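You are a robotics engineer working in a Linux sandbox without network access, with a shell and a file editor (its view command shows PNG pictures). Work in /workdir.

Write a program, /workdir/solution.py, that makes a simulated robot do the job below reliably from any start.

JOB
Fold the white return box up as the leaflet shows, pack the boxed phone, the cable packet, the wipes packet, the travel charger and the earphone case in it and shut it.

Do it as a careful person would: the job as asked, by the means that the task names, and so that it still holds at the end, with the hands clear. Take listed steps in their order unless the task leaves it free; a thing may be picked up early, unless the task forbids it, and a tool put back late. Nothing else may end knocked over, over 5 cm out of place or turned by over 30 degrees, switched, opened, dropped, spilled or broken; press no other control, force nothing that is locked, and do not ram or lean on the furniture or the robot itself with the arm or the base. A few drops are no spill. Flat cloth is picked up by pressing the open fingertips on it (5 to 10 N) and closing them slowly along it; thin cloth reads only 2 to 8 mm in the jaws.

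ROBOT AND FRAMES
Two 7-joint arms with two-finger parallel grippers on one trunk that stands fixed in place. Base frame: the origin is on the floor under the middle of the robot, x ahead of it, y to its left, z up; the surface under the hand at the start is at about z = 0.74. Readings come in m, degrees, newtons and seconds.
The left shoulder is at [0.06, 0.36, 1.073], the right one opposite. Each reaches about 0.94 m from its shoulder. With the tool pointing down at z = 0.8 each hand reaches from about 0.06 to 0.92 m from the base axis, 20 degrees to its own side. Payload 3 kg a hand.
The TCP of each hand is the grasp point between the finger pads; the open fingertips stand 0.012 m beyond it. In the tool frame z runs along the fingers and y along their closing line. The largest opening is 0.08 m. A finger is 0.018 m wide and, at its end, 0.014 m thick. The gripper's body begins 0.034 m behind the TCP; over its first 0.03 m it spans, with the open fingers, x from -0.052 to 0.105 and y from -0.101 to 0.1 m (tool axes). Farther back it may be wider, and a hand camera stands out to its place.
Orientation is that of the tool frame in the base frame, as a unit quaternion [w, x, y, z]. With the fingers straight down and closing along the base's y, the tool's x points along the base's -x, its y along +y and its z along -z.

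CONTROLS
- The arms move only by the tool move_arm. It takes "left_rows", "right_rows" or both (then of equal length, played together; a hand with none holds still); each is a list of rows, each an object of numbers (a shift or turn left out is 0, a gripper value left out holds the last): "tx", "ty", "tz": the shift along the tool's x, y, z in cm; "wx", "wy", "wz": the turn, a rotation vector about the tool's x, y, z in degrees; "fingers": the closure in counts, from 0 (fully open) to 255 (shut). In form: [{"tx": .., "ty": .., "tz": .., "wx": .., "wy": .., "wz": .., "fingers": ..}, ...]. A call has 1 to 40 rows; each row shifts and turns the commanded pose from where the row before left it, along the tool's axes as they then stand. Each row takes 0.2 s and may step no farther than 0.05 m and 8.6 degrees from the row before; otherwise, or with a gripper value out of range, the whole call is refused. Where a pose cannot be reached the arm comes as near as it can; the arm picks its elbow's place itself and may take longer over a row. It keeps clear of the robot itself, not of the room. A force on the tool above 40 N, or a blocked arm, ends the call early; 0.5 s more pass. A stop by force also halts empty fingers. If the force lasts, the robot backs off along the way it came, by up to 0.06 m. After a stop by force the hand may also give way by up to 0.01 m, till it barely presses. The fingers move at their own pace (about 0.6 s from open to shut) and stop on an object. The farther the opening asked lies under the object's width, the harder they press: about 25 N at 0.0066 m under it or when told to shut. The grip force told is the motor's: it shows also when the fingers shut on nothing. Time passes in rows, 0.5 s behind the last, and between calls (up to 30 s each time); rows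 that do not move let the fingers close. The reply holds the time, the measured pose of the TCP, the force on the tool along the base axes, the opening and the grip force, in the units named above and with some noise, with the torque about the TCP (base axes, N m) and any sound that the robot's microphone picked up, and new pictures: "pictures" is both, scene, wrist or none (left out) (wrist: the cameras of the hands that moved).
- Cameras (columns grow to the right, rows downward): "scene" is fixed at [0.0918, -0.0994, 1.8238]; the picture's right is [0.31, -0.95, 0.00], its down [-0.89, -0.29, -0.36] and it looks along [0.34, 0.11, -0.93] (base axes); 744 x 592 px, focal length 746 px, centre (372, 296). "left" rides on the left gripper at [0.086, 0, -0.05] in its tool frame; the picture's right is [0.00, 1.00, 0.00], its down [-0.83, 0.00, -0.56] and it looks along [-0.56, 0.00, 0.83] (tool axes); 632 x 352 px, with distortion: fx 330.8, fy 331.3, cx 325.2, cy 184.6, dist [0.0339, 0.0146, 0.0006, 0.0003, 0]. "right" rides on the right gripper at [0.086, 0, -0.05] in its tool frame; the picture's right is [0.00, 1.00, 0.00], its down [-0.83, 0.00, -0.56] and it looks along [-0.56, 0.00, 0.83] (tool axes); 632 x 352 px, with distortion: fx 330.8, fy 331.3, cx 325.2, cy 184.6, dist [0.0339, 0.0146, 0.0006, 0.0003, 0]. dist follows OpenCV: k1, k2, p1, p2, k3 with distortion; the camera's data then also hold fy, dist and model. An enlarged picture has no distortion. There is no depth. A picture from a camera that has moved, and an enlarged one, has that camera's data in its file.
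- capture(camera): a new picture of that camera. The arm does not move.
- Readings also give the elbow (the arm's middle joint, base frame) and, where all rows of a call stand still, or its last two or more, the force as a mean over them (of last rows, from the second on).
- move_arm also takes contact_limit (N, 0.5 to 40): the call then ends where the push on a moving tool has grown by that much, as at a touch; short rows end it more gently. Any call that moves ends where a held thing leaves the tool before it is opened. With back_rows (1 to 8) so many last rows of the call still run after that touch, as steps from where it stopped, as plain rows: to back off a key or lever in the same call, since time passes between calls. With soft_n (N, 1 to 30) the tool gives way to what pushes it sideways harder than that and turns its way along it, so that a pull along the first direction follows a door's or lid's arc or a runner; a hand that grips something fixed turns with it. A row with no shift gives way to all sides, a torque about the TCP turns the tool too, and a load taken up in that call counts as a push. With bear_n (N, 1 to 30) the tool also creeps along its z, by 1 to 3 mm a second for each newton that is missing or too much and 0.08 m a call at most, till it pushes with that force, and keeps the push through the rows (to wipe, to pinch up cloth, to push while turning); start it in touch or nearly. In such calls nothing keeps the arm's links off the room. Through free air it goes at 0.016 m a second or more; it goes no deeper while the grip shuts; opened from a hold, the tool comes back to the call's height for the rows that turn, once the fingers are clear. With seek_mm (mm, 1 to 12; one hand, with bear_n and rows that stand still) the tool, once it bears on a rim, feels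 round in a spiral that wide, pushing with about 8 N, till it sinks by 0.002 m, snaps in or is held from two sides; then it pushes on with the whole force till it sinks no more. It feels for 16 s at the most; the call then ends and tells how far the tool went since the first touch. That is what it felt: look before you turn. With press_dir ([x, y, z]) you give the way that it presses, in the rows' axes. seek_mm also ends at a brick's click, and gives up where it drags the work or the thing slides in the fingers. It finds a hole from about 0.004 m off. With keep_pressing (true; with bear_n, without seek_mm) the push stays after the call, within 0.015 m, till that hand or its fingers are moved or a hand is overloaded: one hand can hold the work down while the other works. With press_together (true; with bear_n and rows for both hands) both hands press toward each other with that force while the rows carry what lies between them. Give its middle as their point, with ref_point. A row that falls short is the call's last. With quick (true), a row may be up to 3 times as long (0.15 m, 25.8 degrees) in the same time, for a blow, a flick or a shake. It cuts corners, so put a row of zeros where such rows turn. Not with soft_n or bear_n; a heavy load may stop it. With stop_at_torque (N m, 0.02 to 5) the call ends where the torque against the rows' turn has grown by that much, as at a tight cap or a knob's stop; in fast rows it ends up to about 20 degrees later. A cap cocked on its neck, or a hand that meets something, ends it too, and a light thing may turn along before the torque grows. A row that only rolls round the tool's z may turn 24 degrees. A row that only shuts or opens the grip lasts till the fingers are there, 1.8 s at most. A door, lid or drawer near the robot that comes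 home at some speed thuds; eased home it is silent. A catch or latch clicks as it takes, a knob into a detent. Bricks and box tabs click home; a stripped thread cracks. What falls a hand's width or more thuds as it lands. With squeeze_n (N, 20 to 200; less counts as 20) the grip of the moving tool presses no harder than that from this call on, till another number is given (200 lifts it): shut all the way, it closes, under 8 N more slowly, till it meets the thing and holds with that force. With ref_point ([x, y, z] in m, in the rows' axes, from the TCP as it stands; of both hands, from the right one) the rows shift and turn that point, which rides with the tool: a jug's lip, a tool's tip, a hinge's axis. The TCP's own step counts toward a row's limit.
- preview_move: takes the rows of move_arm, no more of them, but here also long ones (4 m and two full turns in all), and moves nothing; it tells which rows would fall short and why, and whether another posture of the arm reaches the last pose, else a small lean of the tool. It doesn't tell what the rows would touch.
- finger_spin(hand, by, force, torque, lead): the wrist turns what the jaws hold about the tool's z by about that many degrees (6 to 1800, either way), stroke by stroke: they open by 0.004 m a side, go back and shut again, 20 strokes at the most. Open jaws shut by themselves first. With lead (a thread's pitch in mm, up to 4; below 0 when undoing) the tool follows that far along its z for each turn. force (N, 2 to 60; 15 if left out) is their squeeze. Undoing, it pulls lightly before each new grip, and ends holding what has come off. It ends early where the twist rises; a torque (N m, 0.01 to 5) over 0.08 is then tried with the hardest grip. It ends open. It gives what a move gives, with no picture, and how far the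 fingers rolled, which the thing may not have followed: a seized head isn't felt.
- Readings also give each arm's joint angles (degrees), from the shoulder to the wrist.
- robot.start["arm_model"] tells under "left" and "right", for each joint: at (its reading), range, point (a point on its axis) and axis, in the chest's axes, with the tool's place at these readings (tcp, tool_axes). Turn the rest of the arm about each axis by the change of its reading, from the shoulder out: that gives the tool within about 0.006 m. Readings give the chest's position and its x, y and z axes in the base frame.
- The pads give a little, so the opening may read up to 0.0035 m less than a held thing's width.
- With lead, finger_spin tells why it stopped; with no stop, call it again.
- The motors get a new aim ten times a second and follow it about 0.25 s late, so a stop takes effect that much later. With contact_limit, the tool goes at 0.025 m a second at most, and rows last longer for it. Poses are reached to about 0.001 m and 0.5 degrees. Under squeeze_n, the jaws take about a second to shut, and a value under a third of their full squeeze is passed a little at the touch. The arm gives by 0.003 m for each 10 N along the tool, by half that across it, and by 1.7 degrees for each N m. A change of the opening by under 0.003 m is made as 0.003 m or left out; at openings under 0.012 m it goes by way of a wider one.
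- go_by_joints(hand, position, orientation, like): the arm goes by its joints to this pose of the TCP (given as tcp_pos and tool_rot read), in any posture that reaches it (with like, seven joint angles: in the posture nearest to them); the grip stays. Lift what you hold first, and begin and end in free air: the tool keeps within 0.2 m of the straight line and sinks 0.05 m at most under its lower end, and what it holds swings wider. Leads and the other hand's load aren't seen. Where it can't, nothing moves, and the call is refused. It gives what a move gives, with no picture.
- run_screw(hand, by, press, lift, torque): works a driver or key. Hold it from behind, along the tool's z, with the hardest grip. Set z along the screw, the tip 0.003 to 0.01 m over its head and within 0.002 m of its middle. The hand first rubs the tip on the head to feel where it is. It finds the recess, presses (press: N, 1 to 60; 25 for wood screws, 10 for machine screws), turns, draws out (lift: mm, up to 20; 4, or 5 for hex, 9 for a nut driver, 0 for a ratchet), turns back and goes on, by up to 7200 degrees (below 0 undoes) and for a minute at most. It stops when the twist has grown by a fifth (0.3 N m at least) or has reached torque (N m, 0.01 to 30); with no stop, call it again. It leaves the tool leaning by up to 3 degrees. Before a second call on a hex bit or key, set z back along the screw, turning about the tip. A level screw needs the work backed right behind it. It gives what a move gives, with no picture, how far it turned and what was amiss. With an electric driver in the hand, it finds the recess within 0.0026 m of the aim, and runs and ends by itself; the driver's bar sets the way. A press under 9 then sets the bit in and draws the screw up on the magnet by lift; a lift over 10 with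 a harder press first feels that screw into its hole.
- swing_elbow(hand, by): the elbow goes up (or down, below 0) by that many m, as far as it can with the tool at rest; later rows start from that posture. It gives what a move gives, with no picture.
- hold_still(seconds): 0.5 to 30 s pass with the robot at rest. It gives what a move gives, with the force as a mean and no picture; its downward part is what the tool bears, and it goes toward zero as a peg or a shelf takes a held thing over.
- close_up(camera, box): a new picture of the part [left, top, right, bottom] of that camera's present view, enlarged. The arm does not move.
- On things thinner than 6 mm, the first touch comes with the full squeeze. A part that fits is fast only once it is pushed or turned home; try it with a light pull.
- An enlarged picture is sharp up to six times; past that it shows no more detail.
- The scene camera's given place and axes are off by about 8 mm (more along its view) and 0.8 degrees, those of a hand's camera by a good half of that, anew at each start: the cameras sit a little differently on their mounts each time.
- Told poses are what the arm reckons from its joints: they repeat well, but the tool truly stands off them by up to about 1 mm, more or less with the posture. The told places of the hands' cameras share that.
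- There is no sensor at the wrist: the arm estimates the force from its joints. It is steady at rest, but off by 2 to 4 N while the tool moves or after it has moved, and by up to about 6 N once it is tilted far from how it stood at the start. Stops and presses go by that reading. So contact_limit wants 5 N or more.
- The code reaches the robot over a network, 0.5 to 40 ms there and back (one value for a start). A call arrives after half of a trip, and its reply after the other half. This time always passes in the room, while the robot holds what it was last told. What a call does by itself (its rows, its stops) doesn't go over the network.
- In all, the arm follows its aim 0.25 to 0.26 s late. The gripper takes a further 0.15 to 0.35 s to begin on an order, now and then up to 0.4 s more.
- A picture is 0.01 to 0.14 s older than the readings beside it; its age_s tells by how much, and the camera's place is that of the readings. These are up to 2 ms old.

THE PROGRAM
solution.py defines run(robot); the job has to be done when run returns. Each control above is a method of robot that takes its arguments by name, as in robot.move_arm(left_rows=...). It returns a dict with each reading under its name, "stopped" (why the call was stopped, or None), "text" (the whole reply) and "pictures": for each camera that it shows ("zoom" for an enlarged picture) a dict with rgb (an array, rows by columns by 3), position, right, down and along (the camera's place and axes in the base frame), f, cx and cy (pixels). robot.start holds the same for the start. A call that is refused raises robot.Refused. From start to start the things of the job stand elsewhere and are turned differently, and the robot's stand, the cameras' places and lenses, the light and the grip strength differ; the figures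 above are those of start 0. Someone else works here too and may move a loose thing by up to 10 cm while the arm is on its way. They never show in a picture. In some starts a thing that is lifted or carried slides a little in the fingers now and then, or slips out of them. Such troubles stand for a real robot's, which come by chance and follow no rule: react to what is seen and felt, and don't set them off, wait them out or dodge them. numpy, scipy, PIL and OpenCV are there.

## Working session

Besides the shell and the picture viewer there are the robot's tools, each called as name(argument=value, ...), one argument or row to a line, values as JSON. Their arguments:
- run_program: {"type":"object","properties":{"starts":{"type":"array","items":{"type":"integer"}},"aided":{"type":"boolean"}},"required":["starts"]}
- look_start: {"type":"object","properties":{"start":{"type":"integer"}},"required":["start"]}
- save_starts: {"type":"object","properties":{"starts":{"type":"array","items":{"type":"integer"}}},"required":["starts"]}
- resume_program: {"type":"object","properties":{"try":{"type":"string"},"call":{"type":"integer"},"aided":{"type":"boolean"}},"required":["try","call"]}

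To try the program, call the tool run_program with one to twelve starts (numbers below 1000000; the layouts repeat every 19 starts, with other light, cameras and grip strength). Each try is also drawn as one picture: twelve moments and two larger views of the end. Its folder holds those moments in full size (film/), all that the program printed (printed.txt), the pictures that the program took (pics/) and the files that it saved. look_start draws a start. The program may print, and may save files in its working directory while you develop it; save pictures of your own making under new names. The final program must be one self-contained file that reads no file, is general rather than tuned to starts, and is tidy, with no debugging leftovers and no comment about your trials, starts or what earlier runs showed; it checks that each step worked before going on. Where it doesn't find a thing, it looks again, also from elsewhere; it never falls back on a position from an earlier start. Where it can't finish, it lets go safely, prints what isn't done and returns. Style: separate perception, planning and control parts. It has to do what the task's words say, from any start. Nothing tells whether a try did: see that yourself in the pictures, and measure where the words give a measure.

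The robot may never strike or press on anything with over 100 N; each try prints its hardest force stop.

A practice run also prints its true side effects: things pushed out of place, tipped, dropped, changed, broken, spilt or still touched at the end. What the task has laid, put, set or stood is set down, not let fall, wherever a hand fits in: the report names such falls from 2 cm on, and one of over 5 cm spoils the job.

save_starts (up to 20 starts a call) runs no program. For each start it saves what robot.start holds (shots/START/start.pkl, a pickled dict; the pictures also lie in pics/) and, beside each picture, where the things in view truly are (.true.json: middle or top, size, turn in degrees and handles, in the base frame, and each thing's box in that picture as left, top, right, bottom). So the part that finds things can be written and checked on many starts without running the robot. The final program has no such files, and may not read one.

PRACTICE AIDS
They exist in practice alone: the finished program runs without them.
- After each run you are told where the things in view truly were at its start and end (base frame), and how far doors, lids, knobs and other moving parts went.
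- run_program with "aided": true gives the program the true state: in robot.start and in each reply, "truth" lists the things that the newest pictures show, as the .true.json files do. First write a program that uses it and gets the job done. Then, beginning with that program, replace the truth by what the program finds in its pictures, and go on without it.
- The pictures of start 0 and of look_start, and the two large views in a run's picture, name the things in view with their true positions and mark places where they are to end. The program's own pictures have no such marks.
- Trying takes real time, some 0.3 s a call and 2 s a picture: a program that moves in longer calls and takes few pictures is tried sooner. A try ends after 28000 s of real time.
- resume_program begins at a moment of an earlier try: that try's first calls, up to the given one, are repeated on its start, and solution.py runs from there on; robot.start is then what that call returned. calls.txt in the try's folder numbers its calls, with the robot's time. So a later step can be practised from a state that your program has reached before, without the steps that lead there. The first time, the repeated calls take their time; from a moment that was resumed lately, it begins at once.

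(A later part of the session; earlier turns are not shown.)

```bash
cd /workdir/dev/src; cat 0_head.py 1_models.py 2_arm.py
```

```text
"""Fold the white return box as its leaflet shows, pack five things in it and shut it.

Lengths are in metres and angles in degrees. The box frame has its origin on the table under the
middle of the box's floor, x across the box, y toward the lid and z up.
"""
import itertools
from collections import namedtuple

import cv2
import numpy as np
from scipy.optimize import least_squares
from scipy.spatial.transform import Rotation

# ======================================================================================
# Geometry
# ======================================================================================

MM = 0.001
X, Y, UP = np.eye(3)
TABLE_Z = 0.74
HANDS = ('left', 'right')
SIDE = {'left': 1, 'right': -1}
OTHER = {'left': 'right', 'right': 'left'}


class Failed(Exception):
    """A step did not work."""


def vec(*values):
    return np.array(values, float)


def unit(v):
    return np.asarray(v, float) / np.linalg.norm(v)


def cos_sin(angle):
    return np.cos(np.radians(angle)), np.sin(np.radians(angle))


def wrap(angle, period=360):
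    return (angle + period / 2) % period - period / 2


def ramp(value, low, high):
    """0 up to `low`, 1 from `high` on, and linear between."""
    return float(np.clip((value - low) / (high - low), 0, 1))


def turn(axis, angle):
    """Matrix of a turn about a unit axis."""
    x, y, z = axis
    k = np.array([[0, -z, y], [z, 0, -x], [-y, x, 0]])
    c, s = cos_sin(angle)
    return np.eye(3) + s * k + (1 - c) * k @ k


def from_rotvec(v):
    return Rotation.from_rotvec(np.radians(v)).as_matrix()


def to_rotvec(matrix):
    return np.degrees(Rotation.from_matrix(matrix).as_rotvec())


def edge_normals(polygon):
    """Outward unit normals of the edges of a convex polygon, each from a corner to the next."""
    along = np.roll(polygon, -1, 0) - polygon
    normals = np.column_stack([along[:, 1], -along[:, 0]]) / np.linalg.norm(along, axis=1)[:, None]
    return normals * np.sign(((polygon - polygon.mean(0)) * normals).sum(1))[:, None]


def outside(points, polygon):
    """About how far points lie outside a convex polygon in the xy plane; below 0 inside."""
    normals = edge_normals(polygon[:, :2])
    return (points[..., :2] @ normals.T - (polygon[:, :2] * normals).sum(1)).max(-1)


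def polygon_gap(a, b):
    """About how far two convex polygons in the xy plane lie apart; below 0 where they overlap."""
    def one_way(p, q):
        normals = edge_normals(p[:, :2])
        return ((q[:, :2] @ normals.T).min(0) - (p[:, :2] * normals).sum(1)).max()
    return max(one_way(a, b), one_way(b, a))


def rectangle(x0, x1, y0, y1):
    return np.array([[x0, y0, 0], [x1, y0, 0], [x1, y1, 0], [x0, y1, 0]], float)


class Frame(namedtuple('Frame', 'x y yaw')):
    """A place and heading on the table."""

    @property
    def origin(self):
        return vec(self.x, self.y, TABLE_Z)

    @property
    def axes(self):
        return turn(UP, self.yaw)

    def to_base(self, points):
        return np.asarray(points) @ self.axes.T + self.origin

    def from_base(self, points):
        return (np.asarray(points) - self.origin) @ self.axes


# ======================================================================================
# Models: the box and the things to pack
# ======================================================================================

BOARD = 3 * MM
Panel = namedtuple('Panel', 'parent hinge out outline')


def blank_panels():
    """The panels of the flat blank. Each folds up about a hinge that lies across its `out`."""
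    def panel(parent, hinge, out, outline):
        return Panel(parent, vec(*hinge, 1.5) * MM, out, np.array(outline, float) * MM)

    def strip(parent, y0, y1, w0, w1):
        return panel(parent, (0, y0), Y * np.sign(y1 - y0), [(-w0, y0), (w0, y0), (w1, y1), (-w1, y1)])

    panels = {'floor': strip(None, -81.5, 81.5, 101.5, 101.5),
              'front': strip('floor', -81.5, -134.5, 103.5, 103.5),
              'top': strip('front', -134.5, -141, 99.5, 99.5),
              'inner': strip('top', -141, -192.5, 99, 96),
              'back': strip('floor', 81.5, 134.5, 102, 102),
              'lid': strip('back', 134.5, 288, 98, 98),
              'flap': strip('lid', 288, 332.5, 92.5, 80.5)}
    side = np.array([(101.5, -79), (154.5, -79), (154.5, 79), (101.5, 79)])
    ear = np.array([(105.5, 78), (153, 78), (153, 118), (143, 138), (105.5, 138)])
    wing = np.array([(97, 141), (106, 142.5), (114, 148), (122, 155.5), (132, 170.5), (142.5, 189),
                     (142.5, 263.5), (97, 281)])
    for k in (1, -1):
        panels['side', k] = panel('floor', (k * 101.5, 0), k * X, side * (k, 1))
        panels['wing', k] = panel('lid', (k * 97, 0), k * X, wing * (k, 1))
        for end in (1, -1):
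            panels['ear', k, end] = panel(('side', k), (0, end * 78), end * Y, ear * (k, end))
    return panels


def rim_samples(panels, spacing=5 * MM):
    """Points along the panels' cut edges and hinges: panel, place, outward way, and the hinge if on one."""
    samples = {}
    for name, panel in panels.items():
        points, normals, hinges = [], [], []
        meeting = [n for n, p in panels.items() if p.parent == name] + ([name] if panel.parent else [])
        corners = panel.outline
        for a, b, normal in zip(corners, np.roll(corners, -1, 0), edge_normals(corners)):
            count = max(1, int(np.linalg.norm(b - a) / spacing))
            on = [n for n in meeting if all(abs((vec(*c, 0) - panels[n].hinge) @ panels[n].out) < 2 * MM
                                            for c in (a, b))]
            for share in (np.arange(count) + 0.5) / count:
                point = a + (b - a) * share
                on_tab = name == 'inner' and normal[1] < -0.9 and 0.039 < abs(point[0]) < 0.073
                points.append((*(point + normal * 3 * MM * on_tab), BOARD / 2))
                normals.append((*normal, 0))
                hinges.append(on[0] if on else None)
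        samples[name] = np.array(points), np.array(normals), hinges
    return samples


PANELS = blank_panels()
RIMS = rim_samples(PANELS)


def family(*names):
    """These panels and all that hang on them."""
    found = set(names)
    for name, panel in PANELS.items():
        if panel.parent in found:
            found.add(name)
    return found


class Box(namedtuple('Box', 'frame folds')):
    """The box's place and its fold angles by panel; 'tip' is how far the tray rears up about its back hinge."""

    def fold(self, name):
        return self.folds.get(name, 0.0)

    def moved(self, frame):
        return Box(frame, self.folds)

    def folded(self, folds):
        return Box(self.frame, {**self.folds, **folds})

    def placements(self):
        """For each panel the turn and shift that take it from the flat blank to the base frame."""
        placed = {}
        for name, panel in PANELS.items():
            if panel.parent is None:
                axes, origin = self.frame.axes, self.frame.origin
                hinge, bend = PANELS['back'].hinge, turn(X, -self.fold('tip'))
            else:
                axes, origin = placed[panel.parent]
                angle = self.fold(name) + (self.fold('tip') if name == 'back' else 0)
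                hinge, bend = panel.hinge, turn(np.cross(panel.out, UP), angle)
            placed[name] = axes @ bend, origin + axes @ (hinge - bend @ hinge)
        return placed

    def points(self, panels=PANELS):
        """Points on these panels and along their rims, in the base frame."""
        placed = self.placements()
        rims = {name: RIMS[name][0] for name in panels}
        return np.concatenate([np.vstack([rim, *np.linspace(rim[::3], rim.mean(0), 4)[1:3]]) @ placed[name][0].T
                               + placed[name][1] for name, rim in rims.items()])


class Thing(namedtuple('Thing', 'size corner edge coloured')):
    """A block with rounded corners and edges, and a test for its warmth, green and light against the table's."""

    def footprint(self, frame, margin=0.0):
        length, width = self.size[:2] / 2 + margin
        return frame.to_base(rectangle(-length, length, -width, width))

    def points(self, frame):
        """Points along the rim of its top, in the base frame."""
        corners = self.footprint(frame) + UP * self.size[2]
        return np.linspace(corners, np.roll(corners, 1, 0), 16).reshape(-1, 3)

    def core(self):
        """Points whose hull, grown by the edge radius, is its shape."""
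        arc = np.column_stack([*cos_sin(np.linspace(0, 90, 5)), np.zeros(5)]) * (self.corner - self.edge)
        octant = arc + self.size / 2 - vec(self.corner, self.corner, self.edge)
        return np.concatenate([octant * k for k in itertools.product((-1, 1), repeat=3)]) + UP * self.size[2] / 2


THINGS = {
    'wipes packet': Thing(vec(55, 40, 18) * MM, 1 * MM, 1 * MM, lambda warm, green, light: (green > 0.28) & (warm < 0)),
    'earphone case': Thing(vec(54, 42, 22) * MM, 13 * MM, 5 * MM,
                           lambda warm, green, light: (green < -0.15) & (warm > -0.65) & (light > -0.8)),
    'travel charger': Thing(vec(46, 34, 22) * MM, 2 * MM, 2 * MM,
                            lambda warm, green, light: (light + 1.5 * warm < -0.85) & (light < -0.25) & (warm > -0.9)
                            & (np.abs(green) < 0.25)),
    'cable packet': Thing(vec(80, 34, 20) * MM, 1 * MM, 1 * MM, lambda warm, green, light: (warm > 0.5) & (green > 0.05)),
    'boxed phone': Thing(vec(132, 58, 17) * MM, 1 * MM, 1 * MM,
                         lambda warm, green, light: (warm < -0.8) & (np.abs(green) < 0.3))}
BOARD_WARMTH = -0.44
LEAFLET_WIDTH, LEAFLET_HEIGHT, LEAFLET_DEPTH = 0.42, 0.27, 0.125


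class Room(namedtuple('Room', 'near right left leaflet')):
    """The bare table's near, right and left bounds (a wall stands on the right) and the leaflet's foot."""

    def inset(self, points):
        """How far points lie within the bare table."""
        return np.min([points[..., 0] - self.near, points[..., 1] - self.right, self.left - points[..., 1]], 0)

    def leaflet_gap(self, points):
        """About how far points lie from the leaflet, which stands like a tent."""
        x, y, z = np.moveaxis(self.leaflet.from_base(points), -1, 0)
        slope = (np.abs(x - LEAFLET_DEPTH) - LEAFLET_DEPTH) * LEAFLET_HEIGHT + z * LEAFLET_DEPTH
        gaps = np.array([slope / np.hypot(LEAFLET_HEIGHT, LEAFLET_DEPTH), np.abs(y) - LEAFLET_WIDTH / 2])
        beside = np.where(gaps.min(0) > 0, np.hypot(*gaps), gaps.max(0))
        return np.maximum(beside, z - LEAFLET_HEIGHT)


# ======================================================================================
# Models: the arm and the hand
# ======================================================================================

OPEN = 0.08
TIP = 12.4 * MM  # how far the fingertips stand beyond the TCP
HALF_FINGER, FINGER_THICKNESS = 9 * MM, 13.5 * MM
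CAMERA_ON_TOOL = vec(0.086, 0, -0.05), np.column_stack([Y, unit((-0.83, 0, -0.56)), unit((-0.56, 0, 0.83))])

# The right arm with all joints at zero, from its shoulder; the left arm is its mirror image.
SHOULDER = vec(0.06, -0.36, 1.073)
JOINT_POINTS = SHOULDER + np.array([(0, 0, 0), (0, 0, 0), (0, 0, 0.316), (0.0825, 0, 0.316), (0, 0, 0.7), (0, 0, 0.7),
                                    (-0.088, 0, 0.807)])
JOINT_AXES = np.array([UP, Y, UP, Y, UP, Y, UP])
# The third and fourth ranges are cut short of where the shoulder and the elbow lose a freedom.
JOINT_RANGES = np.array([(-164, 164), (-99, 99), (-84, 84), (27, 176), (-164, 164), (-33, 179), (-209, 119)])
TCP_AT_ZERO = SHOULDER + vec(-0.088, 0, 0.907)
CAPSULES = [(2, (0, 0, 90), (0, 0, 250), 60), (3, (82, -60, 316), (82, 60, 316), 60),  # link, ends, radius in mm
            (4, (0, 0, 390), (0, 0, 490), 60), (4, (0, 80, 500), (0, 80, 660), 35), (5, (0, -10, 700), (0, 70, 700), 52),
            (5, (0, 0, 700), (-88, 0, 700), 50), (5, (-88, 0, 655), (-88, 0, 775), 46),
            (6, (-88, -72, 835), (-88, 72, 835), 31), (6, (-88, -85, 856), (-88, 85, 856), 18),
            (6, (-120, 0, 843), (0, 0, 843), 20)]
BALL_LINKS = np.repeat([capsule[0] for capsule in CAPSULES], 6)
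BALL_RADII = np.repeat([capsule[3] for capsule in CAPSULES], 6) * MM
BALL_CENTRES = SHOULDER + np.concatenate([np.linspace(a, b, 6) for _, a, b, _ in CAPSULES]) * MM


class Pose(namedtuple('Pose', 'position axes opening', defaults=(None, None, None))):
    """A pose of the TCP with the jaws' opening; what is None stays as it was."""

    def shifted(self, by):
        return self._replace(position=self.position + by)

    def at_height(self, z):
        return self._replace(position=vec(*self.position[:2], z))

    def opened(self, opening):
        return self._replace(opening=opening)

    def to_base(self, frame):
        return Pose(None if self.position is None else frame.to_base(self.position),
                    None if self.axes is None else frame.axes @ self.axes, self.opening)

    def from_base(self, frame):
        return Pose(frame.from_base(self.position), frame.axes.T @ self.axes, self.opening)

    def tip_corners(self):
        half = self.opening / 2 + FINGER_THICKNESS
        return self.position + (rectangle(-HALF_FINGER, HALF_FINGER, -half, half) + UP * TIP) @ self.axes.T

    def gap(self, points):
        """How near the hand and its fingers come to any of these points."""
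        half = self.opening / 2 / MM
        blocks = np.array([(-21, 21, 0, 101, -62, -34), (-31, 31, 0, 101, -100, -62), (-52, -28, 0, 16, -84, -44),
                           (31, 107, 0, 13, -80, -46), (-9, 9, half, half + 16, -12, 12.4),
                           (-10, 10, half, half + 26, -34, -12)]) * MM
        local = (points - self.position) @ self.axes
        local[:, 1] = np.abs(local[:, 1])
        beyond = np.maximum(blocks[:, None, ::2] - local, local - blocks[:, None, 1::2])
        return np.where(beyond.max(-1) > 0, np.linalg.norm(beyond.clip(0), axis=-1), beyond.max(-1)).min()


STILL = Pose()


def tool(camera, lean=None, angle=0):
    """Tool axes with the fingers down, the camera toward `camera` and the hand leaning toward `lean`."""
    axes = np.column_stack([camera, np.cross(-UP, camera), -UP])
    return axes if lean is None else turn(np.cross(UP, lean), angle) @ axes


class Posture:
    """One arm at given joint angles."""

    def __init__(self, hand, joints):
        self.hand, self.joints = hand, np.array(joints, float)
        self.mirror = vec(1, -SIDE[hand], 1)
        turns, shifts = [np.eye(3)], [np.zeros(3)]
        for point, bend in zip(JOINT_POINTS, from_rotvec(JOINT_AXES * self.joints[:, None])):
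            shifts.append(shifts[-1] + turns[-1] @ (point - bend @ point))
            turns.append(turns[-1] @ bend)
        self.turns, self.shifts = np.array(turns[1:]), np.array(shifts[1:])
        self.pivots = np.einsum('nij,nj->ni', self.turns, JOINT_POINTS) + self.shifts

    @classmethod
    def solve(cls, hand, pose):
        """A plain posture that reaches a pose, or None."""
        x, y, _ = pose.position * vec(1, -SIDE[hand], 1) - SHOULDER
        bearing = np.degrees(np.arctan2(y, x))
        roll = bearing - np.degrees(np.arctan2(SIDE[hand] * pose.axes[1, 0], -pose.axes[0, 0]))
        return cls(hand, [bearing, 15, 0, 120, 0, 45, wrap(roll + 45) - 45]).toward(pose)

    @classmethod
    def all_for(cls, hand, pose):
        """The postures that reach a pose within the joints' ranges, as the elbow swings either way."""
        plain = cls.solve(hand, pose)
        found = [plain] if plain else []
        for sign in (1, -1) if plain else ():
            posture, onward = plain, sign * plain.self_motion()
            for _ in range(22):
                motion = posture.self_motion()
                onward = motion * np.sign(motion @ onward)
                posture = cls(hand, posture.joints + 12 * onward).toward(pose)
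                if not posture or abs(posture.twist) > 90:
                    break
                found.append(posture)
        found = [cls(hand, [*posture.joints[:6], wrap(posture.joints[6] + 45) - 45]) for posture in found]
        return [posture for posture in found if posture.play() > 0]

    @property
    def twist(self):
        """The upper arm's turn about itself, which swings the elbow outward."""
        return self.joints[2]

    @property
    def tcp(self):
        return self.turns[-1] @ TCP_AT_ZERO + self.shifts[-1]

    def pose(self, opening=OPEN):
        return Pose(self.tcp * self.mirror, self.turns[-1] * np.outer(self.mirror, self.mirror), opening)

    def jacobian(self):
        spins = np.einsum('nij,nj->ni', self.turns, JOINT_AXES)
        return np.vstack([np.cross(spins, self.tcp - self.pivots).T, 0.3 * spins.T])

    def self_motion(self):
        """The way in which the joints can turn with the tool at rest."""
        return np.linalg.svd(self.jacobian())[2][-1]

    def toward(self, pose):
        """The posture that the least joint motion leads to at a pose, as in the arm itself; None if it is too far."""
        position, axes = pose.position * self.mirror, pose.axes * np.outer(self.mirror, self.mirror)
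        posture = self
        for _ in range(25):
            error = np.append(position - posture.tcp, 0.3 * np.radians(to_rotvec(axes @ posture.turns[-1].T)))
            if np.abs(error).max() < 3e-4:
                return posture
            jacobian = posture.jacobian()
            step = jacobian.T @ np.linalg.solve(jacobian @ jacobian.T + 1e-4 * np.eye(6), error)
            posture = Posture(self.hand, posture.joints + np.degrees(step) * min(1, 0.4 / np.abs(step).max()))
        return None

    def play(self):
        """How far the joints are from their limits."""
        return min((self.joints - JOINT_RANGES[:, 0]).min(), (JOINT_RANGES[:, 1] - self.joints).min())

    def ease(self):
        """How freely the tool can move in its worst direction: 0 where the arm has lost a freedom."""
        return np.linalg.svd(self.jacobian(), compute_uv=False)[-1]

    def balls(self):
        """The centres of the balls, of BALL_RADII, that cover the arm."""
        return (np.einsum('nij,nj->ni', self.turns[BALL_LINKS], BALL_CENTRES) + self.shifts[BALL_LINKS]) * self.mirror
```

```bash
cd /workdir/dev/src; cat 4_plan.py
```

```text
# ======================================================================================
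# Planning: ways for the arms
# ======================================================================================

TIGHT = -0.012  # the least margin that the arms may still move with
OUTLOOKS = [(0.45, 0.33, 1.15, 0), (0.36, 0.25, 1.2, 10), (0.33, 0.3, 1.1, 0), (0.42, 0.2, 1.25, 0)]


def outlook(hand, number=0):
    """A pose high over the hand's own side of the table, to look from and to wait in."""
    x, y, z, lean = OUTLOOKS[number]
    return Pose(vec(x, SIDE[hand] * y, z), tool(-X, X, lean), OPEN)


def heading(hand, axes):
    """Tool axes as a turn about the vertical, within the range that the hand's wrist covers, and the rest."""
    across = np.cross(axes[:, 2], -UP)
    upright = from_rotvec(across / max(np.linalg.norm(across), 1e-9) * np.degrees(np.arccos(min(1, -axes[2, 2])))) @ axes
    middle = 180 - 80 * SIDE[hand]
    angle = middle + wrap(np.degrees(np.arctan2(upright[1, 0], upright[0, 0])) - middle)
    return angle, turn(UP, -angle) @ axes


def interpolate(hand, start, poses, step=0.04):
    """The way through these poses in steps that each make one row."""
    rows = []
    for pose in poses:
        end = Pose(*(old if new is None else new for old, new in zip(start[:2], pose)), pose.opening)
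        (first, rest), (last, new_rest) = heading(hand, start.axes), heading(hand, end.axes)
        tilt = to_rotvec(rest.T @ new_rest)
        count = max(np.linalg.norm(end.position - start.position) / step, np.hypot(np.linalg.norm(tilt), last - first) / 8)
        for share in np.linspace(0, 1, max(1, int(np.ceil(count - 1e-6))) + 1)[1:]:
            rows.append(Pose(start.position + (end.position - start.position) * share,
                             turn(UP, first + (last - first) * share) @ rest @ from_rotvec(tilt * share), end.opening))
        start = end
    return rows


def clear_height(place, obstacles, radius=0.15, under=0.055):
    """How high the TCP must be at a place for the hand, and all that hangs `under` it within `radius`, to be clear."""
    distance = np.linalg.norm(obstacles[:, :2] - place[:2], axis=1)
    return max(obstacles[distance < radius, 2].max(initial=TABLE_Z + 0.005) + under,
               obstacles[distance < 0.125, 2].max(initial=TABLE_Z) - 0.02)


def joint_steps(postures, step):
    """The way through these postures, with no joint turning farther than `step` at a time."""
    return [Posture(a.hand, joints) for a, b in zip(postures, postures[1:])
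            for joints in np.linspace(a.joints, b.joints, 2 + int(np.abs(b.joints - a.joints).max() / step))[1:]]


class Planner:
    """Finds postures and ways that keep the arms off the wall, the leaflet and each other.

    Each comes with its margin: the room to spare, which is below 0 where there is less than is wanted.
    """

    def __init__(self, room):
        self.room = room

    def clearance(self, posture, other):
        balls = posture.balls()
        gaps = np.linalg.norm(balls[:, None] - other.balls(), axis=2) - BALL_RADII[:, None] - BALL_RADII
        return min((gaps - np.where(np.outer(BALL_LINKS == 6, BALL_LINKS == 6), 0.01, 0.024)).min(),
                   (balls[:, 1] - BALL_RADII).min() - self.room.right - 0.008,
                   (self.room.leaflet_gap(balls) - BALL_RADII).min())

    def follow(self, posture, rows, other, enough):
        """The least margin on the way through these rows, down to `enough`; a degree at a joint counts as 2 mm."""
        least = np.inf
        for row in rows:
            posture = posture.toward(row)
            if not posture:
                return -np.inf
            least = min(least, self.clearance(posture, other), (posture.play() - 8) * 2 * MM, (posture.ease() - 0.06) * 0.4)
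            if least < enough:
                break
        return least

    def posture_for(self, hand, poses, other=None, twist=0):
        """The posture in which to begin these poses, as near `twist` as leaves room for them all, and its margin."""
        other = other or Posture.solve(OTHER[hand], outlook(OTHER[hand]))
        rows, best = poses[:1], (None, 2 * TIGHT)
        for row in interpolate(hand, poses[0], poses, 0.02):
            if np.abs(row.position - rows[-1].position).max() > 0.008 or np.abs(row.axes - rows[-1].axes).max() > 0.05:
                rows.append(row)
        for posture in sorted(Posture.all_for(hand, poses[0]), key=lambda posture: abs(posture.twist - twist)):
            margin = min(0, self.follow(posture, rows, other, best[1] + MM / 2))
            if margin > best[1] + MM / 2 or margin == 0:
                best = posture, margin
            if margin == 0:
                break
        return best

    def room_for(self, hand, poses, other=None):
        return self.posture_for(hand, poses, other)[1]

    def trip(self, start, end, other, obstacles):
        """Postures for the empty hand to pass on the way from one to another, and the margin on that way."""
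        def margin(posture):
            pose, balls = posture.pose(), posture.balls()
            near = obstacles[np.linalg.norm(obstacles - pose.position, axis=1) < 0.3]
            gaps = [pose.gap(near), (np.linalg.norm(near[::5, None] - balls, axis=2) - BALL_RADII).min()] if len(near) else []
            tips = pose.tip_corners()
            return min(self.clearance(posture, other), self.room.leaflet_gap(tips).min() - 0.01,
                       tips[:, 2].min() - TABLE_Z - 0.03, pose.position[0] - 0.25, min(gaps, default=1) - 0.02)

        def detours():
            yield []
            for shift in (UP * 0.06, vec(-0.05, 0, 0.06), vec(0, 0.08 * SIDE[start.hand], 0.06), vec(-0.05, 0, 0.15)):
                first, last = (posture.toward(posture.pose().shifted(shift)) for posture in (start, end))
                yield from ([first], [last], [first, last])
            hub = Pose(vec(min(0.52, self.room.leaflet.x - 0.2), SIDE[start.hand] * 0.26, TABLE_Z + 0.25), end.pose().axes)
            for posture in sorted(Posture.all_for(start.hand, hub), key=lambda posture: abs(posture.twist))[:12:2]:
                yield from ([posture], [start.toward(start.pose().shifted(UP * 0.06)), posture])

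        wanted, best = min(0, margin(start) - 2 * MM, margin(end) - 2 * MM), (None, -np.inf)
        for detour in detours():
            if all(posture and posture.play() > 2 for posture in detour):
                way = [start, *detour, end]
                least = min(map(margin, joint_steps(way, 5))) - wanted
                best = max(best, (way, least), key=lambda choice: choice[1])
                if least >= 0:
                    break
        return best


# ======================================================================================
# Planning: the folds, in the box frame
# ======================================================================================

BACK_HINGE = vec(0, 81.5, 1.5) * MM
WALL, LID = 53 * MM, 153.5 * MM


def way(angle):
    """The unit vector that rises from +y by this angle."""
    return vec(0, *cos_sin(angle))


def touching(point, axes, edge=(0, 0), opening=None):
    """The pose that puts a spot of the fingertips, given by its tool x and y, on a point."""
    return Pose(point - axes @ vec(*edge, TIP), axes, opening)


def pressing(point, axes):
    """The pose that puts the lowest line of the open fingertips on a point."""
    corners = Pose(np.zeros(3), axes, OPEN).tip_corners()
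    return Pose(point - corners[corners[:, 2] < corners[:, 2].min() + 1e-4].mean(0), axes, OPEN)


class Edge(namedtuple('Edge', 'hinge out width camera')):
    """A panel as a hand meets it: a point of its hinge, its way out and width, and where the camera faces."""

    def pad(self, reach, height, lean=2.5, opening=OPEN):
        """The pose with the end of the outer finger's pad that far from the hinge and that high."""
        axes = tool(self.camera, self.out, lean)
        side = np.sign(axes[:, 1] @ self.out)
        return touching(self.hinge + self.out * reach + UP * height, axes, (0, side * opening / 2), opening)

    def lift(self, slack, squeeze, table, top):
        """The arc that raises the panel by friction, pressing `squeeze` into its edge at first, and the way back."""
        def arc(angle, press, low, lean=2.5):
            c, s = cos_sin(angle)
            return self.pad(slack + (self.width - press) * c, table + (self.width - press) * s - low, lean)

        angles = list(np.degrees(vec(0, 4, 8, 13, 18) * MM / self.width))
        angles += list(np.linspace(angles[-1], top, 6)[1:])
        up = [arc(a, squeeze * (1 - ramp(a, 20, 55)), (2.5 + 4 * ramp(a, 0, 45)) * MM, 2.5 + 12 * ramp(a, 15, 60))
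              for a in angles]
        back = [arc(a, -gap * MM, 6 * MM) for a, gap in ((top - 12, 0), (top / 2, 3), (top / 3, 7))]
        return up + [STILL] * 5 + back

    def behind(self, angle):
        """Reach and height of a fingertip that pushes the panel to this angle from outside."""
        c, s = cos_sin(angle)
        if angle <= 90:
            return self.width * c + 1.5 * MM, max(self.width * s - 9.5 * MM, 3 * MM)
        arm = self.width - 11 * MM
        return arm * c + 1.5 * MM * s, 1.5 * MM + arm * s - 1.5 * MM * c

    def bend(self, angle):
        """The pose that pushes the panel to this angle with a pad, or with the fingers' side if they face that way."""
        reach, height = self.behind(angle)
        if self.camera @ self.out < 0.5:
            return self.pad(reach, height, 0)
        return touching(self.hinge + self.out * reach + UP * height, tool(self.camera), (-HALF_FINGER, 0), 0.04)


class Hold(namedtuple('Hold', 'y z camera lean force twist watch')):
    """Where and how hard the open fingertips press the box down, and at which y the other hand watches.

    The hand leans toward its camera's side.
    """

    def pose(self, rise=0.0):
        """The pose at the spot; `rise` swings the spot up about the back hinge."""
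        point = BACK_HINGE + turn(X, rise) @ (vec(0, self.y, self.z) - BACK_HINGE)
        return pressing(point, tool(self.camera, self.camera, self.lean))


ON_FLOOR = Hold(0, BOARD, Y, 25, 26, 55, -0.13)
ON_REAR_FLOOR = Hold(0.04, BOARD, Y, 25, 26, 55, -0.13)
ON_LID = Hold(0.165, BOARD, Y, 15, 25, 40, -0.13)
ON_LID_ROOT = Hold(0.159, BOARD, -Y, 25, 26, 55, 0.29)
ON_WALL = Hold(-0.078, 0.057, -Y, 0, 28, 45, 0.16)
ON_WALL_LEANING = Hold(-0.08, 0.056, -Y, 35, 25, 30, 0.2)


def side_edge(k, y):
    return Edge(vec(k * 0.1015, y, 0), k * X, WALL, -Y)


def wing_edge(k, y):
    return Edge(vec(k * 0.097, y, 0), k * X, 0.0455, Y)


def flap_edge(camera):
    return Edge(vec(0, 0.288, 0), Y, 0.045, camera)


def inner_edge(camera):
    return Edge(vec(0, -0.138, 0), -Y, 0.055, camera)


def ear_paths(k, end, start, cramped, top=153):
    """Fold an ear in with the inner finger while the outer one backs the side wall: way in, last pose, way out.

    Close to the robot, where the arm is `cramped`, the hand leans over the box at first.
    """
    opening, height, wall = 0.054, 0.02, 0.1025

    def contact(angle):
        c, s = cos_sin(angle)
        arm = 0.051 - 0.007 * ramp(angle, 0, 100)  # sliding toward the hinge keeps the ear's foot off the board
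        return wall - arm * s + 1.5 * MM * c, 0.078 + arm * c + 1.5 * MM * s + HALF_FINGER

    def push(angle):
        x, y = contact(angle)
        axes = tool(end * Y, k * X, 11 * (1 - ramp(angle, 60, 100)))
        axes = turn(end * X, 12 * cramped * (1 - ramp(angle, 0, 40))) @ axes
        point = vec(k * (x + FINGER_THICKNESS * (1 - ramp(angle, 80, 100))), end * y, height)
        width = opening - 0.034 * (1 - ramp(angle, 0, 50))
        return touching(point, axes, (0, -np.sign(axes[0, 1] * k) * width / 2), width)

    x, y = contact(top)
    last = Pose(vec(k * (x + wall + MM) / 2, end * y, height + TIP), tool(end * Y), opening)
    first = push(start).shifted(k * X * 0.008)
    way_in = [first.at_height(0.085), first] + [push(angle) for angle in np.linspace(start + 10, 115, 11)] + [last]
    way_out = [push(angle) for angle in np.linspace(115, 70, 4)] + [Pose(push(70).position + UP * 0.06, last.axes)]
    return way_in, last.opened(wall + MM - x), way_out


def front_paths(near):
    """Stand the lifted inner wall up and close in on it; then carry the front wall upright by it, and back a little."""
    edge = inner_edge(near)

    def stand(angle, opening=OPEN):
        c, s = cos_sin(angle)
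        return edge.pad(edge.width * c + 1.5 * MM, max(edge.width * s - 0.017, 2 * MM), opening=opening)

    def carry(angle):
        c, s = cos_sin(angle)
        return Pose(vec(0, -0.0815 - 0.0575 * c, 0.055 * s + 0.036 + TIP), tool(near))

    way_in = [edge.pad(edge.width + 6 * MM, 2 * MM)] + [stand(angle) for angle in np.linspace(10, 85, 8)]
    way_in += [STILL] * 2 + [stand(85, opening) for opening in np.linspace(0.07, 0.02, 6)] + [carry(0).opened(0.012)]
    return way_in, [carry(angle) for angle in np.linspace(0, 88, 12)], [carry(75), carry(60)]


def roll_path(near):
    """Push the front wall upright and roll the inner wall over the ears, until both stand between the fingers."""
    def finger(y, z, opening):
        return touching(vec(0, y - opening / 2, z), tool(near), opening=opening)

    def raised(angle, back=0.0):
        c, s = cos_sin(angle)
        return finger(-0.097 - 0.1115 * c - 1.5 * MM * s - back, max(0.1115 * s - 0.0145, 0.014), 0)

    def rolled(angle, wall, top, opening):
        _, y, z = (vec(0, -0.0815, 0.0015) + WALL * way(180 - wall) + 6.5 * MM * way(180 - wall - top)
                   + 1.5 * MM * way(180 - angle))
        c, s = cos_sin(angle)
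        if angle <= 90:
            arm = 0.036 + 0.007 * angle / 90
            return finger(y + arm * s - FINGER_THICKNESS, z + arm * c, opening)
        arm = 0.0295 + 0.0115 * ramp(angle, 90, 140)
        return finger(y + arm * s, z + arm * c, opening)

    stations = [(15, 72, 10, 20), (30, 80, 10, 44), (45, 85, 10, 44), (60, 87, 10, 44), (70, 88, 15, 44),
                (80, 88, 15, 44), (90, 88, 15, 44), (100, 88, 20, 44), (110, 88, 25, 44), (120, 88, 30, 44),
                (130, 88, 40, 40), (140, 88, 50, 34), (150, 88, 60, 28), (165, 89, 70, 20)]
    path = [raised(35, 6 * MM).at_height(0.142), raised(35, 6 * MM)] + [raised(angle) for angle in np.linspace(35, 75, 5)]
    for i, (angle, wall, top, opening) in enumerate(stations):
        path += [rolled(angle, wall, top, opening * MM)] + [STILL] * (2 if i in (3, 6, 9, 11, 13) else 0)
    return path + [finger(-0.0783, 0.016, 0)]


def lid_point(back, lid, along):
    """The point of the lid's outer face that lies this far from its hinge, at these folds."""
    return BACK_HINGE + WALL * way(back) + along * way(back + lid) + 1.5 * MM * way(back + lid - 90)


def stand_path(box, top):
    """Get the fingers' side under the lid's far end and swing it up about the back hinge, to this angle."""
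    root = lid_point(box.fold('back'), box.fold('lid'), LID)
    slope = box.fold('back') + box.fold('lid') + box.fold('flap')
    end = (root if slope > 60 else root + 0.0445 * way(slope)) - BACK_HINGE
    radius, first = np.linalg.norm(end), np.degrees(np.arctan2(end[2], end[1]))

    def arc(angle, inward=0.0):
        lean = 18 - 6 * ramp(angle, 30, 70)
        point = BACK_HINGE + (radius - inward) * way(angle)
        below = min(0.022, point[2] - 0.009)
        return touching(point - below * way(90 - lean), tool(Y, Y, lean), (-HALF_FINGER, 0), 0.06)

    start = arc(first).shifted(Y * 0.018)
    rise = [arc(angle, 4 * MM * (1 - ramp(angle, 20, 50))) for angle in np.linspace(first + 3, top, 16)]
    return [start.at_height(start.position[2] + 0.08), start, arc(first), arc(first, 4 * MM)] + rise


def crease_path(folds):
    """Push the lid with the fingers' side through these pairs of back and lid folds."""
    return [touching(lid_point(back, lid, 0.132), tool(Y, Y, 12), (-HALF_FINGER, 0)) for back, lid in folds]


def on_lid(near, back, lid, along, lean, inner=False):
    """The open hand astride the back wall, its leading fingertip on the lid by its outer or inner edge."""
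    axes = tool(near, Y, lean)
    half = OPEN / 2 + (0 if inner else FINGER_THICKNESS)
    return touching(lid_point(back, lid, along), axes, (0, -np.sign(axes[1, 1]) * half), OPEN)


def caliper(near, lid):
    """One fingertip holds the lid at this fold while the other finger backs the back wall."""
    c, s = cos_sin(lid)
    return on_lid(near, 90, lid, (OPEN * cos_sin(97 - lid)[0] - 2 * MM + 1.5 * MM * c) / s, 97 - lid, inner=True)


def on_flap(lid, flap):
    """The front hand's fingertips against the flap's outer face."""
    root = BACK_HINGE + WALL * UP + LID * way(90 + lid)
    point = root + (0.032 - 0.005 * ramp(lid, 60, 75)) * way(90 + lid + flap) + 1.5 * MM * way(lid + flap)
    return touching(point, tool(-Y, -Y, 35), (-HALF_FINGER, 0), 0.06)


# ======================================================================================
# Planning: the work place, and where the things are taken and put
# ======================================================================================

BLANK = np.array([(99, -196), (155, -138), (155, 138), (143, 264), (81, 333),
                  (-81, 333), (-143, 264), (-155, 138), (-155, -138), (-99, -196)]) @ np.eye(2, 3) * MM

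# Where a thing goes: the jaws close over its length (0) or width (1), along the box's x or y, `offset` from its middle.
Slot = namedtuple('Slot', 'x y span closing offset')
SLOTS = {'wipes packet': Slot(-20 * MM, -37 * MM, 1, X, 0),
         'earphone case': Slot(-68.5 * MM, -15.5 * MM, 0, Y, 0),
         'travel charger': Slot(71 * MM, 21 * MM, 0, Y, 0),
         'cable packet': Slot(48.5 * MM, -25.5 * MM, 1, Y, -10 * MM),
         'boxed phone': Slot(-22 * MM, 43 * MM, 1, Y, 0)}
GRIP_HEIGHT = 8.5 * MM  # of the fingertips over a thing's foot


def slot_frame(name, frame):
    """A packed thing's frame, for the box at `frame`; it may as well lie turned by 180 degrees."""
    slot = SLOTS[name]
    yaw = 90 * ((slot.closing @ Y > 0.5) == (slot.span == 0))
    return Frame(*frame.to_base(vec(slot.x, slot.y, 0))[:2], frame.yaw + yaw)


def work_frame(room, now):
    """Where to fold: square between the hands, with room for them before the leaflet.

    The near panels' edges either lie well on the table or stand well over its edge.
    """
    yaw = 180 * round(now.yaw / 180)
    y = -0.035 * np.sign(cos_sin(yaw)[0])
    hand = vec(0, y, TABLE_Z + 0.045) + np.outer(np.linspace(-0.15, 0.15, 9), Y)
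    xs = [x for x in np.arange(room.near + 0.168, 0.61, 0.003) if room.leaflet_gap(hand + X * (x + 0.255)).min() > 0.002]
    return Frame(min(xs, key=lambda x: abs(x - max(0.53, room.near + 0.185)), default=room.near + 0.132), y, yaw)


def frames_between(start, end, count):
    return [Frame(*values) for values in np.linspace(start, (end.x, end.y, start.yaw + wrap(end.yaw - start.yaw)), count)]


def cage(k, cameras, gap):
    """Shut fingers in two opposite inner corners of the flat blank, for the front hand and the lid hand."""
    poses = []
    for corner, out, camera in zip(((k * 0.099, -0.138), (-k * 0.098, 0.281)), ((k, -1), (-k, 1)), cameras):
        axes = tool(camera)
        half = np.abs(axes @ vec(HALF_FINGER, FINGER_THICKNESS, 0))[:2]
        poses.append(touching(vec(*(corner + (half + gap) * out), MM), axes, opening=0))
    return poses


class Grip(namedtuple('Grip', 'hand pose width')):
    """How a hand holds a thing: its pose in the thing's frame, and the width between the jaws."""

    def at(self, frame, height=0.0):
        return self.pose.to_base(frame).shifted(UP * height)


def grips(name, frame, hand, spans, offset=0.0, leans=(0,)):
    """Grips on a thing that lies at `frame`; one that leans does so to or from the shoulder, or from the wall."""
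    size = THINGS[name].size
    home = frame.from_base(SHOULDER * vec(1, -SIDE[hand], 1)) * vec(1, 1, 0)
    for lean, span, k in itertools.product(leans, spans, (1, -1)):
        across = (Y, X)[span]
        for toward in [unit(home), across * np.sign(across @ home), -unit(home), Y @ frame.axes] if lean else [X]:
            pose = Pose(across * offset, tool(k * across, toward, lean), min(OPEN, size[span] + 0.024))
            tips = pose.tip_corners()[:, 2]
            pose = pose.shifted(UP * ((3 * MM if lean else GRIP_HEIGHT) - tips.min()))
            if size[span] < OPEN - 0.015 and pose.opened(size[span] - 0.027).tip_corners()[:, 2].max() < size[2] - 4 * MM:
                yield Grip(hand, pose, size[span])


def carry_path(way_points, grip, thing, obstacles):
    """Poses along a way that hold the thing as low as it and the hand safely clear the obstacles."""
    radius = np.linalg.norm(thing.size[:2]) / 2 + np.linalg.norm(grip.pose.position[:2]) + 0.015
    rows = interpolate(grip.hand, way_points[0], way_points, 0.025)
    heights = [clear_height(row.position, obstacles, radius, grip.pose.position[2] + 0.012) for row in rows]
    heights = [max(h - 0.025 * max(0, abs(i - j) - 1) for j, h in enumerate(heights)) for i in range(len(rows))]
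    return [row.at_height(height).opened(None) for row, height in zip(rows, heights)]


def carry_ways(room, box, grip, thing, start, end, obstacles):
    """Ways to carry a thing, straight or past a side of the box: the low and short ones first."""
    middle = interpolate(grip.hand, start, [end], 0.02)
    middle = middle[len(middle) // 2]
    corners = [box.frame.to_base(vec(k * 0.19, y, 0)) for k in (1, -1) for y in (0.08, 0.2)]
    routes = [[start, end]] + [[start, middle._replace(position=c), end] for c in corners if room.inset(c) > 0.04]
    paths = [carry_path(route, grip, thing, obstacles) for route in routes]
    return sorted(paths, key=lambda path: sum(pose.position[2] - TABLE_Z for pose in path[:-1])
                  + 10 * max(pose.position[2] for pose in path))


def parking_places(room, name, frame, zones):
    """Free places for a thing, clear of these polygons and unlike each other; the near and handy ones come first."""
    def cost(place):
        return (np.hypot(place.x - frame.x, place.y - frame.y) + abs(place.yaw - frame.yaw) / 1500
                + 2 * max(0, place.x - 0.66) + 2 * max(0, 0.42 - place.x) + 2 * max(0, room.right + 0.2 - place.y))

    yaws = [frame.yaw] + [frame.yaw + wrap(yaw - frame.yaw, 180) for yaw in (0, 90)]
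    grid = itertools.product(np.arange(room.near, 0.8, 0.015), np.arange(room.right + 0.13, room.left, 0.015), yaws)
    given = []
    for place in sorted((Frame(*values) for values in grid), key=cost):
        corners = THINGS[name].footprint(place)
        if (room.inset(corners).min() > 0.015 and room.leaflet_gap(corners).min() > 0.06
                and all(polygon_gap(corners, zone) > 0.042 for zone in zones)
                and all(np.hypot(p.x - place.x, p.y - place.y) > 0.05 or p.yaw != place.yaw for p in given)):
            given.append(place)
            yield place
```

```bash
cd /workdir/dev/src; cat 5_arms.py 6_work.py
```

```text
# ======================================================================================
# Control: the arms
# ======================================================================================

def row_between(start, end):
    shift, twist = (end.position - start.position) @ start.axes * 100, to_rotvec(start.axes.T @ end.axes)
    row = dict(zip(('tx', 'ty', 'tz', 'wx', 'wy', 'wz'), map(float, (*shift, *twist))))
    if end.opening is not None:
        row['fingers'] = int(round(255 * (1 - np.clip(end.opening / OPEN, 0, 1))))
    return row


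class Arms:
    """Moves the hands through poses in the base frame and keeps the latest readings."""

    def __init__(self, robot):
        self.robot, self.readings, self.clicks = robot, robot.start, 0
        self.aims = {hand: self.pose(hand) for hand in HANDS}

    def call(self, control, **arguments):
        try:
            reply = getattr(self.robot, control)(**arguments)
        except self.robot.Refused as refusal:
            raise Failed('%s was refused: %s' % (control, refusal))
        self.readings = {**self.readings, **reply}
        self.clicks += reply['text'].count('click')
        return reply

    def pose(self, hand):
        axes = Rotation.from_quat(np.roll(self.readings[hand + '_tool_rot'], -1)).as_matrix()
        return Pose(vec(*self.readings[hand + '_tcp_pos']), axes, self.readings[hand + '_gripper_width'])

    def posture(self, hand):
        return Posture(hand, self.readings[hand + '_joint angles'])

    def force(self, hand):
        return vec(*self.readings[hand + '_ft_force'])

    def picture(self, hand):
        return self.call('capture', camera=hand)['pictures'][hand]

    def wait(self, seconds):
        self.call('hold_still', seconds=seconds)

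    def attempt(self, ways, step=0.04, **options):
        """Move the hands together through their poses; return why they stopped early, or None."""
        poses = {hand: interpolate(hand, self.aims[hand], ways[hand], step) for hand in ways}
        count = max(map(len, poses.values()))
        for first in range(0, count, 40):
            for hand in ways:
                part = (poses[hand] + poses[hand][-1:] * count)[first:min(count, first + 40)]
                options[hand + '_rows'] = [row_between(*pair) for pair in zip([self.aims[hand]] + part, part)]
                self.aims[hand] = part[-1].opened(None)
            reply = self.call('move_arm', **options)
            reason = reply['stopped'] or ('out of reach' if 'out of reach' in reply['text'] else None)
            if reason:
                self.aims = {hand: self.pose(hand).opened(None) for hand in HANDS}
                return reason
        return None

    def move(self, ways, step=0.04, **options):
        reason = self.attempt(ways, step, **options)
        if reason:
            raise Failed('the %s hand stopped: %s' % (' or '.join(ways), reason))

    def swing(self, way, pose):
        """Take an arm by its joints through postures, the last of which puts the hand at `pose`."""
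        hand, postures = way[0].hand, joint_steps(way, 50)
        if pose.opening is not None and abs(pose.opening - self.pose(hand).opening) > 2 * MM:
            self.move({hand: [STILL.opened(pose.opening)]})
        for posture in postures:
            aim = pose if posture is postures[-1] else posture.pose()
            quaternion = np.roll(Rotation.from_matrix(aim.axes).as_quat(), 1)
            reply = self.call('go_by_joints', hand=hand, position=aim.position.tolist(),
                              orientation=quaternion.tolist(), like=posture.joints.tolist())
            self.aims[hand] = (self.pose(hand) if reply['stopped'] else aim).opened(None)
            if reply['stopped']:
                raise Failed('the %s arm stopped: %s' % (hand, reply['stopped']))


# ======================================================================================
# Control: skills that all steps share
# ======================================================================================

class Worker:
    """Keeps what is known of the table, and looks, travels and holds the box down."""

    def __init__(self, robot):
        self.arms = Arms(robot)
        self.eyes = Eyes(self.arms)
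        self.room = self.planner = self.box = self.held = None
        self.things, self.packed = {}, []
        self.expected = {}  # the folds that are being worked on, with the angles that they should get

    @property
    def front_hand(self):
        return 'left' if abs(wrap(self.box.frame.yaw)) > 90 else 'right'

    @property
    def lid_hand(self):
        return OTHER[self.front_hand]

    @property
    def near(self):
        """The box's x or -x, whichever points toward the robot."""
        return X * SIDE[self.front_hand]

    def insist(self, what, action, done=None, tries=3):
        """Do the action until it goes through and, if there is a test for that, until it is done."""
        for _ in range(tries):
            if done and done():
                return
            try:
                action()
                if not done:
                    return
            except Failed as failure:
                print('Trouble %s: %s.' % (what, failure))
                self.let_go()
        if not (done and done()):
            raise Failed('no success in %s' % what)

    # ---- moving ----

    def in_base(self, poses):
        return [pose.to_base(self.box.frame) for pose in poses]

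    def go(self, hand, poses, **options):
        """Move through poses given in the box frame."""
        self.arms.move({hand: self.in_base(poses)}, **options)

    def here(self, hand):
        return self.arms.pose(hand).from_base(self.box.frame)

    def felt(self, hand):
        return self.arms.force(hand) @ self.box.frame.axes

    def floor_under(self, frame):
        """How high a thing at this frame lies over the table."""
        x, y, _ = self.box.frame.from_base(frame.origin)
        return BOARD if abs(x) < 0.1 and abs(y) < 0.08 else 0.0

    def obstacles(self, apart=None):
        """Points on the box and on the things, but for one."""
        things = [THINGS[name].points(frame) + UP * self.floor_under(frame)
                  for name, frame in self.things.items() if name != apart]
        folding = [self.box.folded(self.expected).points(family(*self.expected))] if self.expected else []
        return np.concatenate([self.box.points(set(PANELS) - {'floor'}), *folding, *things])

    def rise(self, hand):
        """Take the hand straight up until it is clear of what is near."""
        aim, now = self.arms.aims[hand], self.arms.pose(hand)
        height = clear_height(now.position, self.obstacles())
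        if aim.position[2] < height - 5 * MM:
            self.arms.move({hand: [Pose(now.position + UP * 2 * MM), Pose(now.position).at_height(height)]})

    def travel(self, hand, poses, twist=0):
        """Go through free air to above the first of these poses, into a posture that suits them all."""
        obstacles, other = self.obstacles(), self.arms.posture(OTHER[hand])
        first, last = (pose.at_height(max(clear_height(pose.position, obstacles), pose.position[2]))
                       for pose in (poses[0], Pose(poses[-1].position)))
        posture, margin = self.planner.posture_for(hand, [first, *poses, last], other, twist)
        if margin < TIGHT:
            raise Failed('the %s arm has no room there' % hand)
        self.rise(hand)
        way, margin = self.planner.trip(self.arms.posture(hand), posture, other, obstacles)
        if margin < TIGHT:
            raise Failed('the %s arm finds no way there' % hand)
        self.arms.swing(way, first)

    def approach(self, hand, poses, twist=30):
        """Travel to above the first of these poses in the box frame."""
        self.travel(hand, self.in_base([pose for pose in poses if pose.position is not None]), twist)

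    def visit(self, hand, pose, twist=0):
        """Travel to a pose in free air, unless the hand is there."""
        now = self.arms.pose(hand)
        if np.linalg.norm(now.position - pose.position) > 0.012 or np.abs(now.axes - pose.axes).max() > 0.05:
            self.travel(hand, [pose], twist)

    def retire(self, hand, number=0):
        self.visit(hand, outlook(hand, number))

    def watch(self, hand, spot=None):
        """Go to where the hand's camera sees the box from the hand's own side, or a raised lid from the near side."""
        spot, box = spot or self.held, self.box.folded(self.expected)
        slope = box.fold('back') + box.fold('lid')
        place, camera = (-0.13 * Y, -Y) if hand == self.front_hand else ((spot.watch if spot else 0.2) * Y, Y)
        if hand == self.lid_hand and slope > 12:
            place, camera = (0.29 if slope < 45 else 0.16) * Y + 0.04 * self.near, self.near
        height = max(0.16, self.obstacles()[:, 2].max() - TABLE_Z + 0.06)
        self.visit(hand, Pose(place + UP * height, tool(camera), OPEN).to_base(self.box.frame), 30)

    def let_go(self):
        """Open both hands and take them up, clear of everything."""
        self.forget_hold()
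        for hand in HANDS:
            opening = self.arms.pose(hand).opening
            self.arms.attempt({hand: [STILL.opened(min(OPEN, opening + 0.012))]})
            self.rise(hand)

    # ---- looking ----

    def notice(self, view):
        """Note where the things on the table lie, as far as this view shows them whole."""
        for name, frame in self.things.items():
            if name not in self.packed:
                seen = sight_thing(view, name, lambda place: np.linalg.norm(place - frame.origin) < 0.16)
                if seen and seen.whole > 0.9:
                    self.things[name] = seen.frame

    def look(self, *hands):
        """Find the box anew from where these hands are, and if need be from other places."""
        guess = self.box.folded(self.expected)
        springy = ['back', 'lid'] * ('back' in guess.folds and not guess.fold('tip'))
        angles = {name: (self.box.fold(name), guess.fold(name)) for name in [*self.expected, *springy]}
        spans = {name: (min(pair) - 10, max(pair) + 12) for name, pair in angles.items()}
        views, start = [self.eyes.view(hand) for hand in hands], self.here(hands[0]).opened(OPEN)
        for shift in (self.near * 0.07 + UP * 0.06, -self.near * 0.06 + UP * 0.06, UP * 0.16, None):
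            found = locate_box(views, guess, spans)
            if found:
                self.box, self.expected = found, {}
                return self.notice(views[0])
            other = self.arms.posture(OTHER[hands[0]])
            if shift is not None and self.planner.room_for(hands[0], self.in_base([start.shifted(shift)]), other) >= 0:
                self.approach(hands[0], [start.shifted(shift)])
                views.append(self.eyes.view(hands[0]))
        raise Failed('the box is not in sight')

    def inspect(self, spot=None):
        """Look at the box with both hands, each from its own side."""
        self.release()
        for hand in (self.lid_hand, self.front_hand):
            self.watch(hand, spot if spot and hand != self.holder(spot) else None)
        self.look(self.lid_hand, self.front_hand)

    # ---- holding the box down ----

    def holder(self, spot):
        return self.lid_hand if spot.camera[1] > 0 else self.front_hand

    def hold(self, spot):
        """Press the box down with one hand, watched by the other, which is returned."""
        def stayed():
            self.look(worker)
            return np.linalg.norm(self.box.frame.origin - frame.origin) < 8 * MM

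        hand = self.holder(spot)
        worker = OTHER[hand]
        for _ in range(3):
            if self.held is not spot:
                self.inspect(spot)
                frame = self.box.frame
                self.approach(hand, [spot.pose()], spot.twist)
                if stayed():
                    self.press(hand, spot)
                    if not stayed():
                        self.release()
            if self.held is spot:
                return worker
        raise Failed('the box does not stay under the hand')

    def press(self, hand, spot):
        pose = spot.pose()
        rise = self.box.fold('back') + 10 if spot is ON_LID_ROOT else 0
        way_down = [spot.pose(angle).shifted(UP * 0.012) for angle in np.linspace(rise, 0, 1 + int(rise / 8))]
        self.go(hand, [way_down[0].at_height(self.here(hand).position[2]), way_down[0].shifted(UP * 0.03)])
        self.go(hand, way_down + [pose.shifted(UP * 5 * MM)], contact_limit=12)
        self.go(hand, [pose.shifted(UP * MM)])
        before = self.felt(hand)
        pose = pose.shifted(-UP * 6 * MM)
        self.go(hand, [pose], step=3.5 * MM)
        push = self.felt(hand) - before
        deeper = np.clip((spot.force - push[2]) / max(push[2], 8) * 6 * MM, -3 * MM, 7 * MM)
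        self.go(hand, [pose.shifted(vec(*push[:2] / 4000, -deeper))], step=3 * MM)
        if (self.felt(hand) - before)[2] < spot.force / 2:
            raise Failed('the hand does not bear on the box')
        self.held = spot
        if spot is ON_LID_ROOT and 'back' in self.box.folds:
            self.box = self.box.folded({'tip': self.box.fold('back') + 1, 'back': 0, 'lid': 1})

    def forget_hold(self):
        """Once the hand is off, a tray that has reared up drops back and raises the lid instead."""
        self.held = None
        if self.box.fold('tip'):
            self.box = self.box.folded({'back': self.box.fold('tip'), 'lid': 8, 'tip': 0})

    def release(self):
        """Take the holding hand off the box and back to its own side."""
        if self.held:
            hand, lid_was_down = self.holder(self.held), self.box.fold('tip')
            self.forget_hold()
            if lid_was_down:
                self.watch(self.lid_hand)
            self.watch(hand)
```

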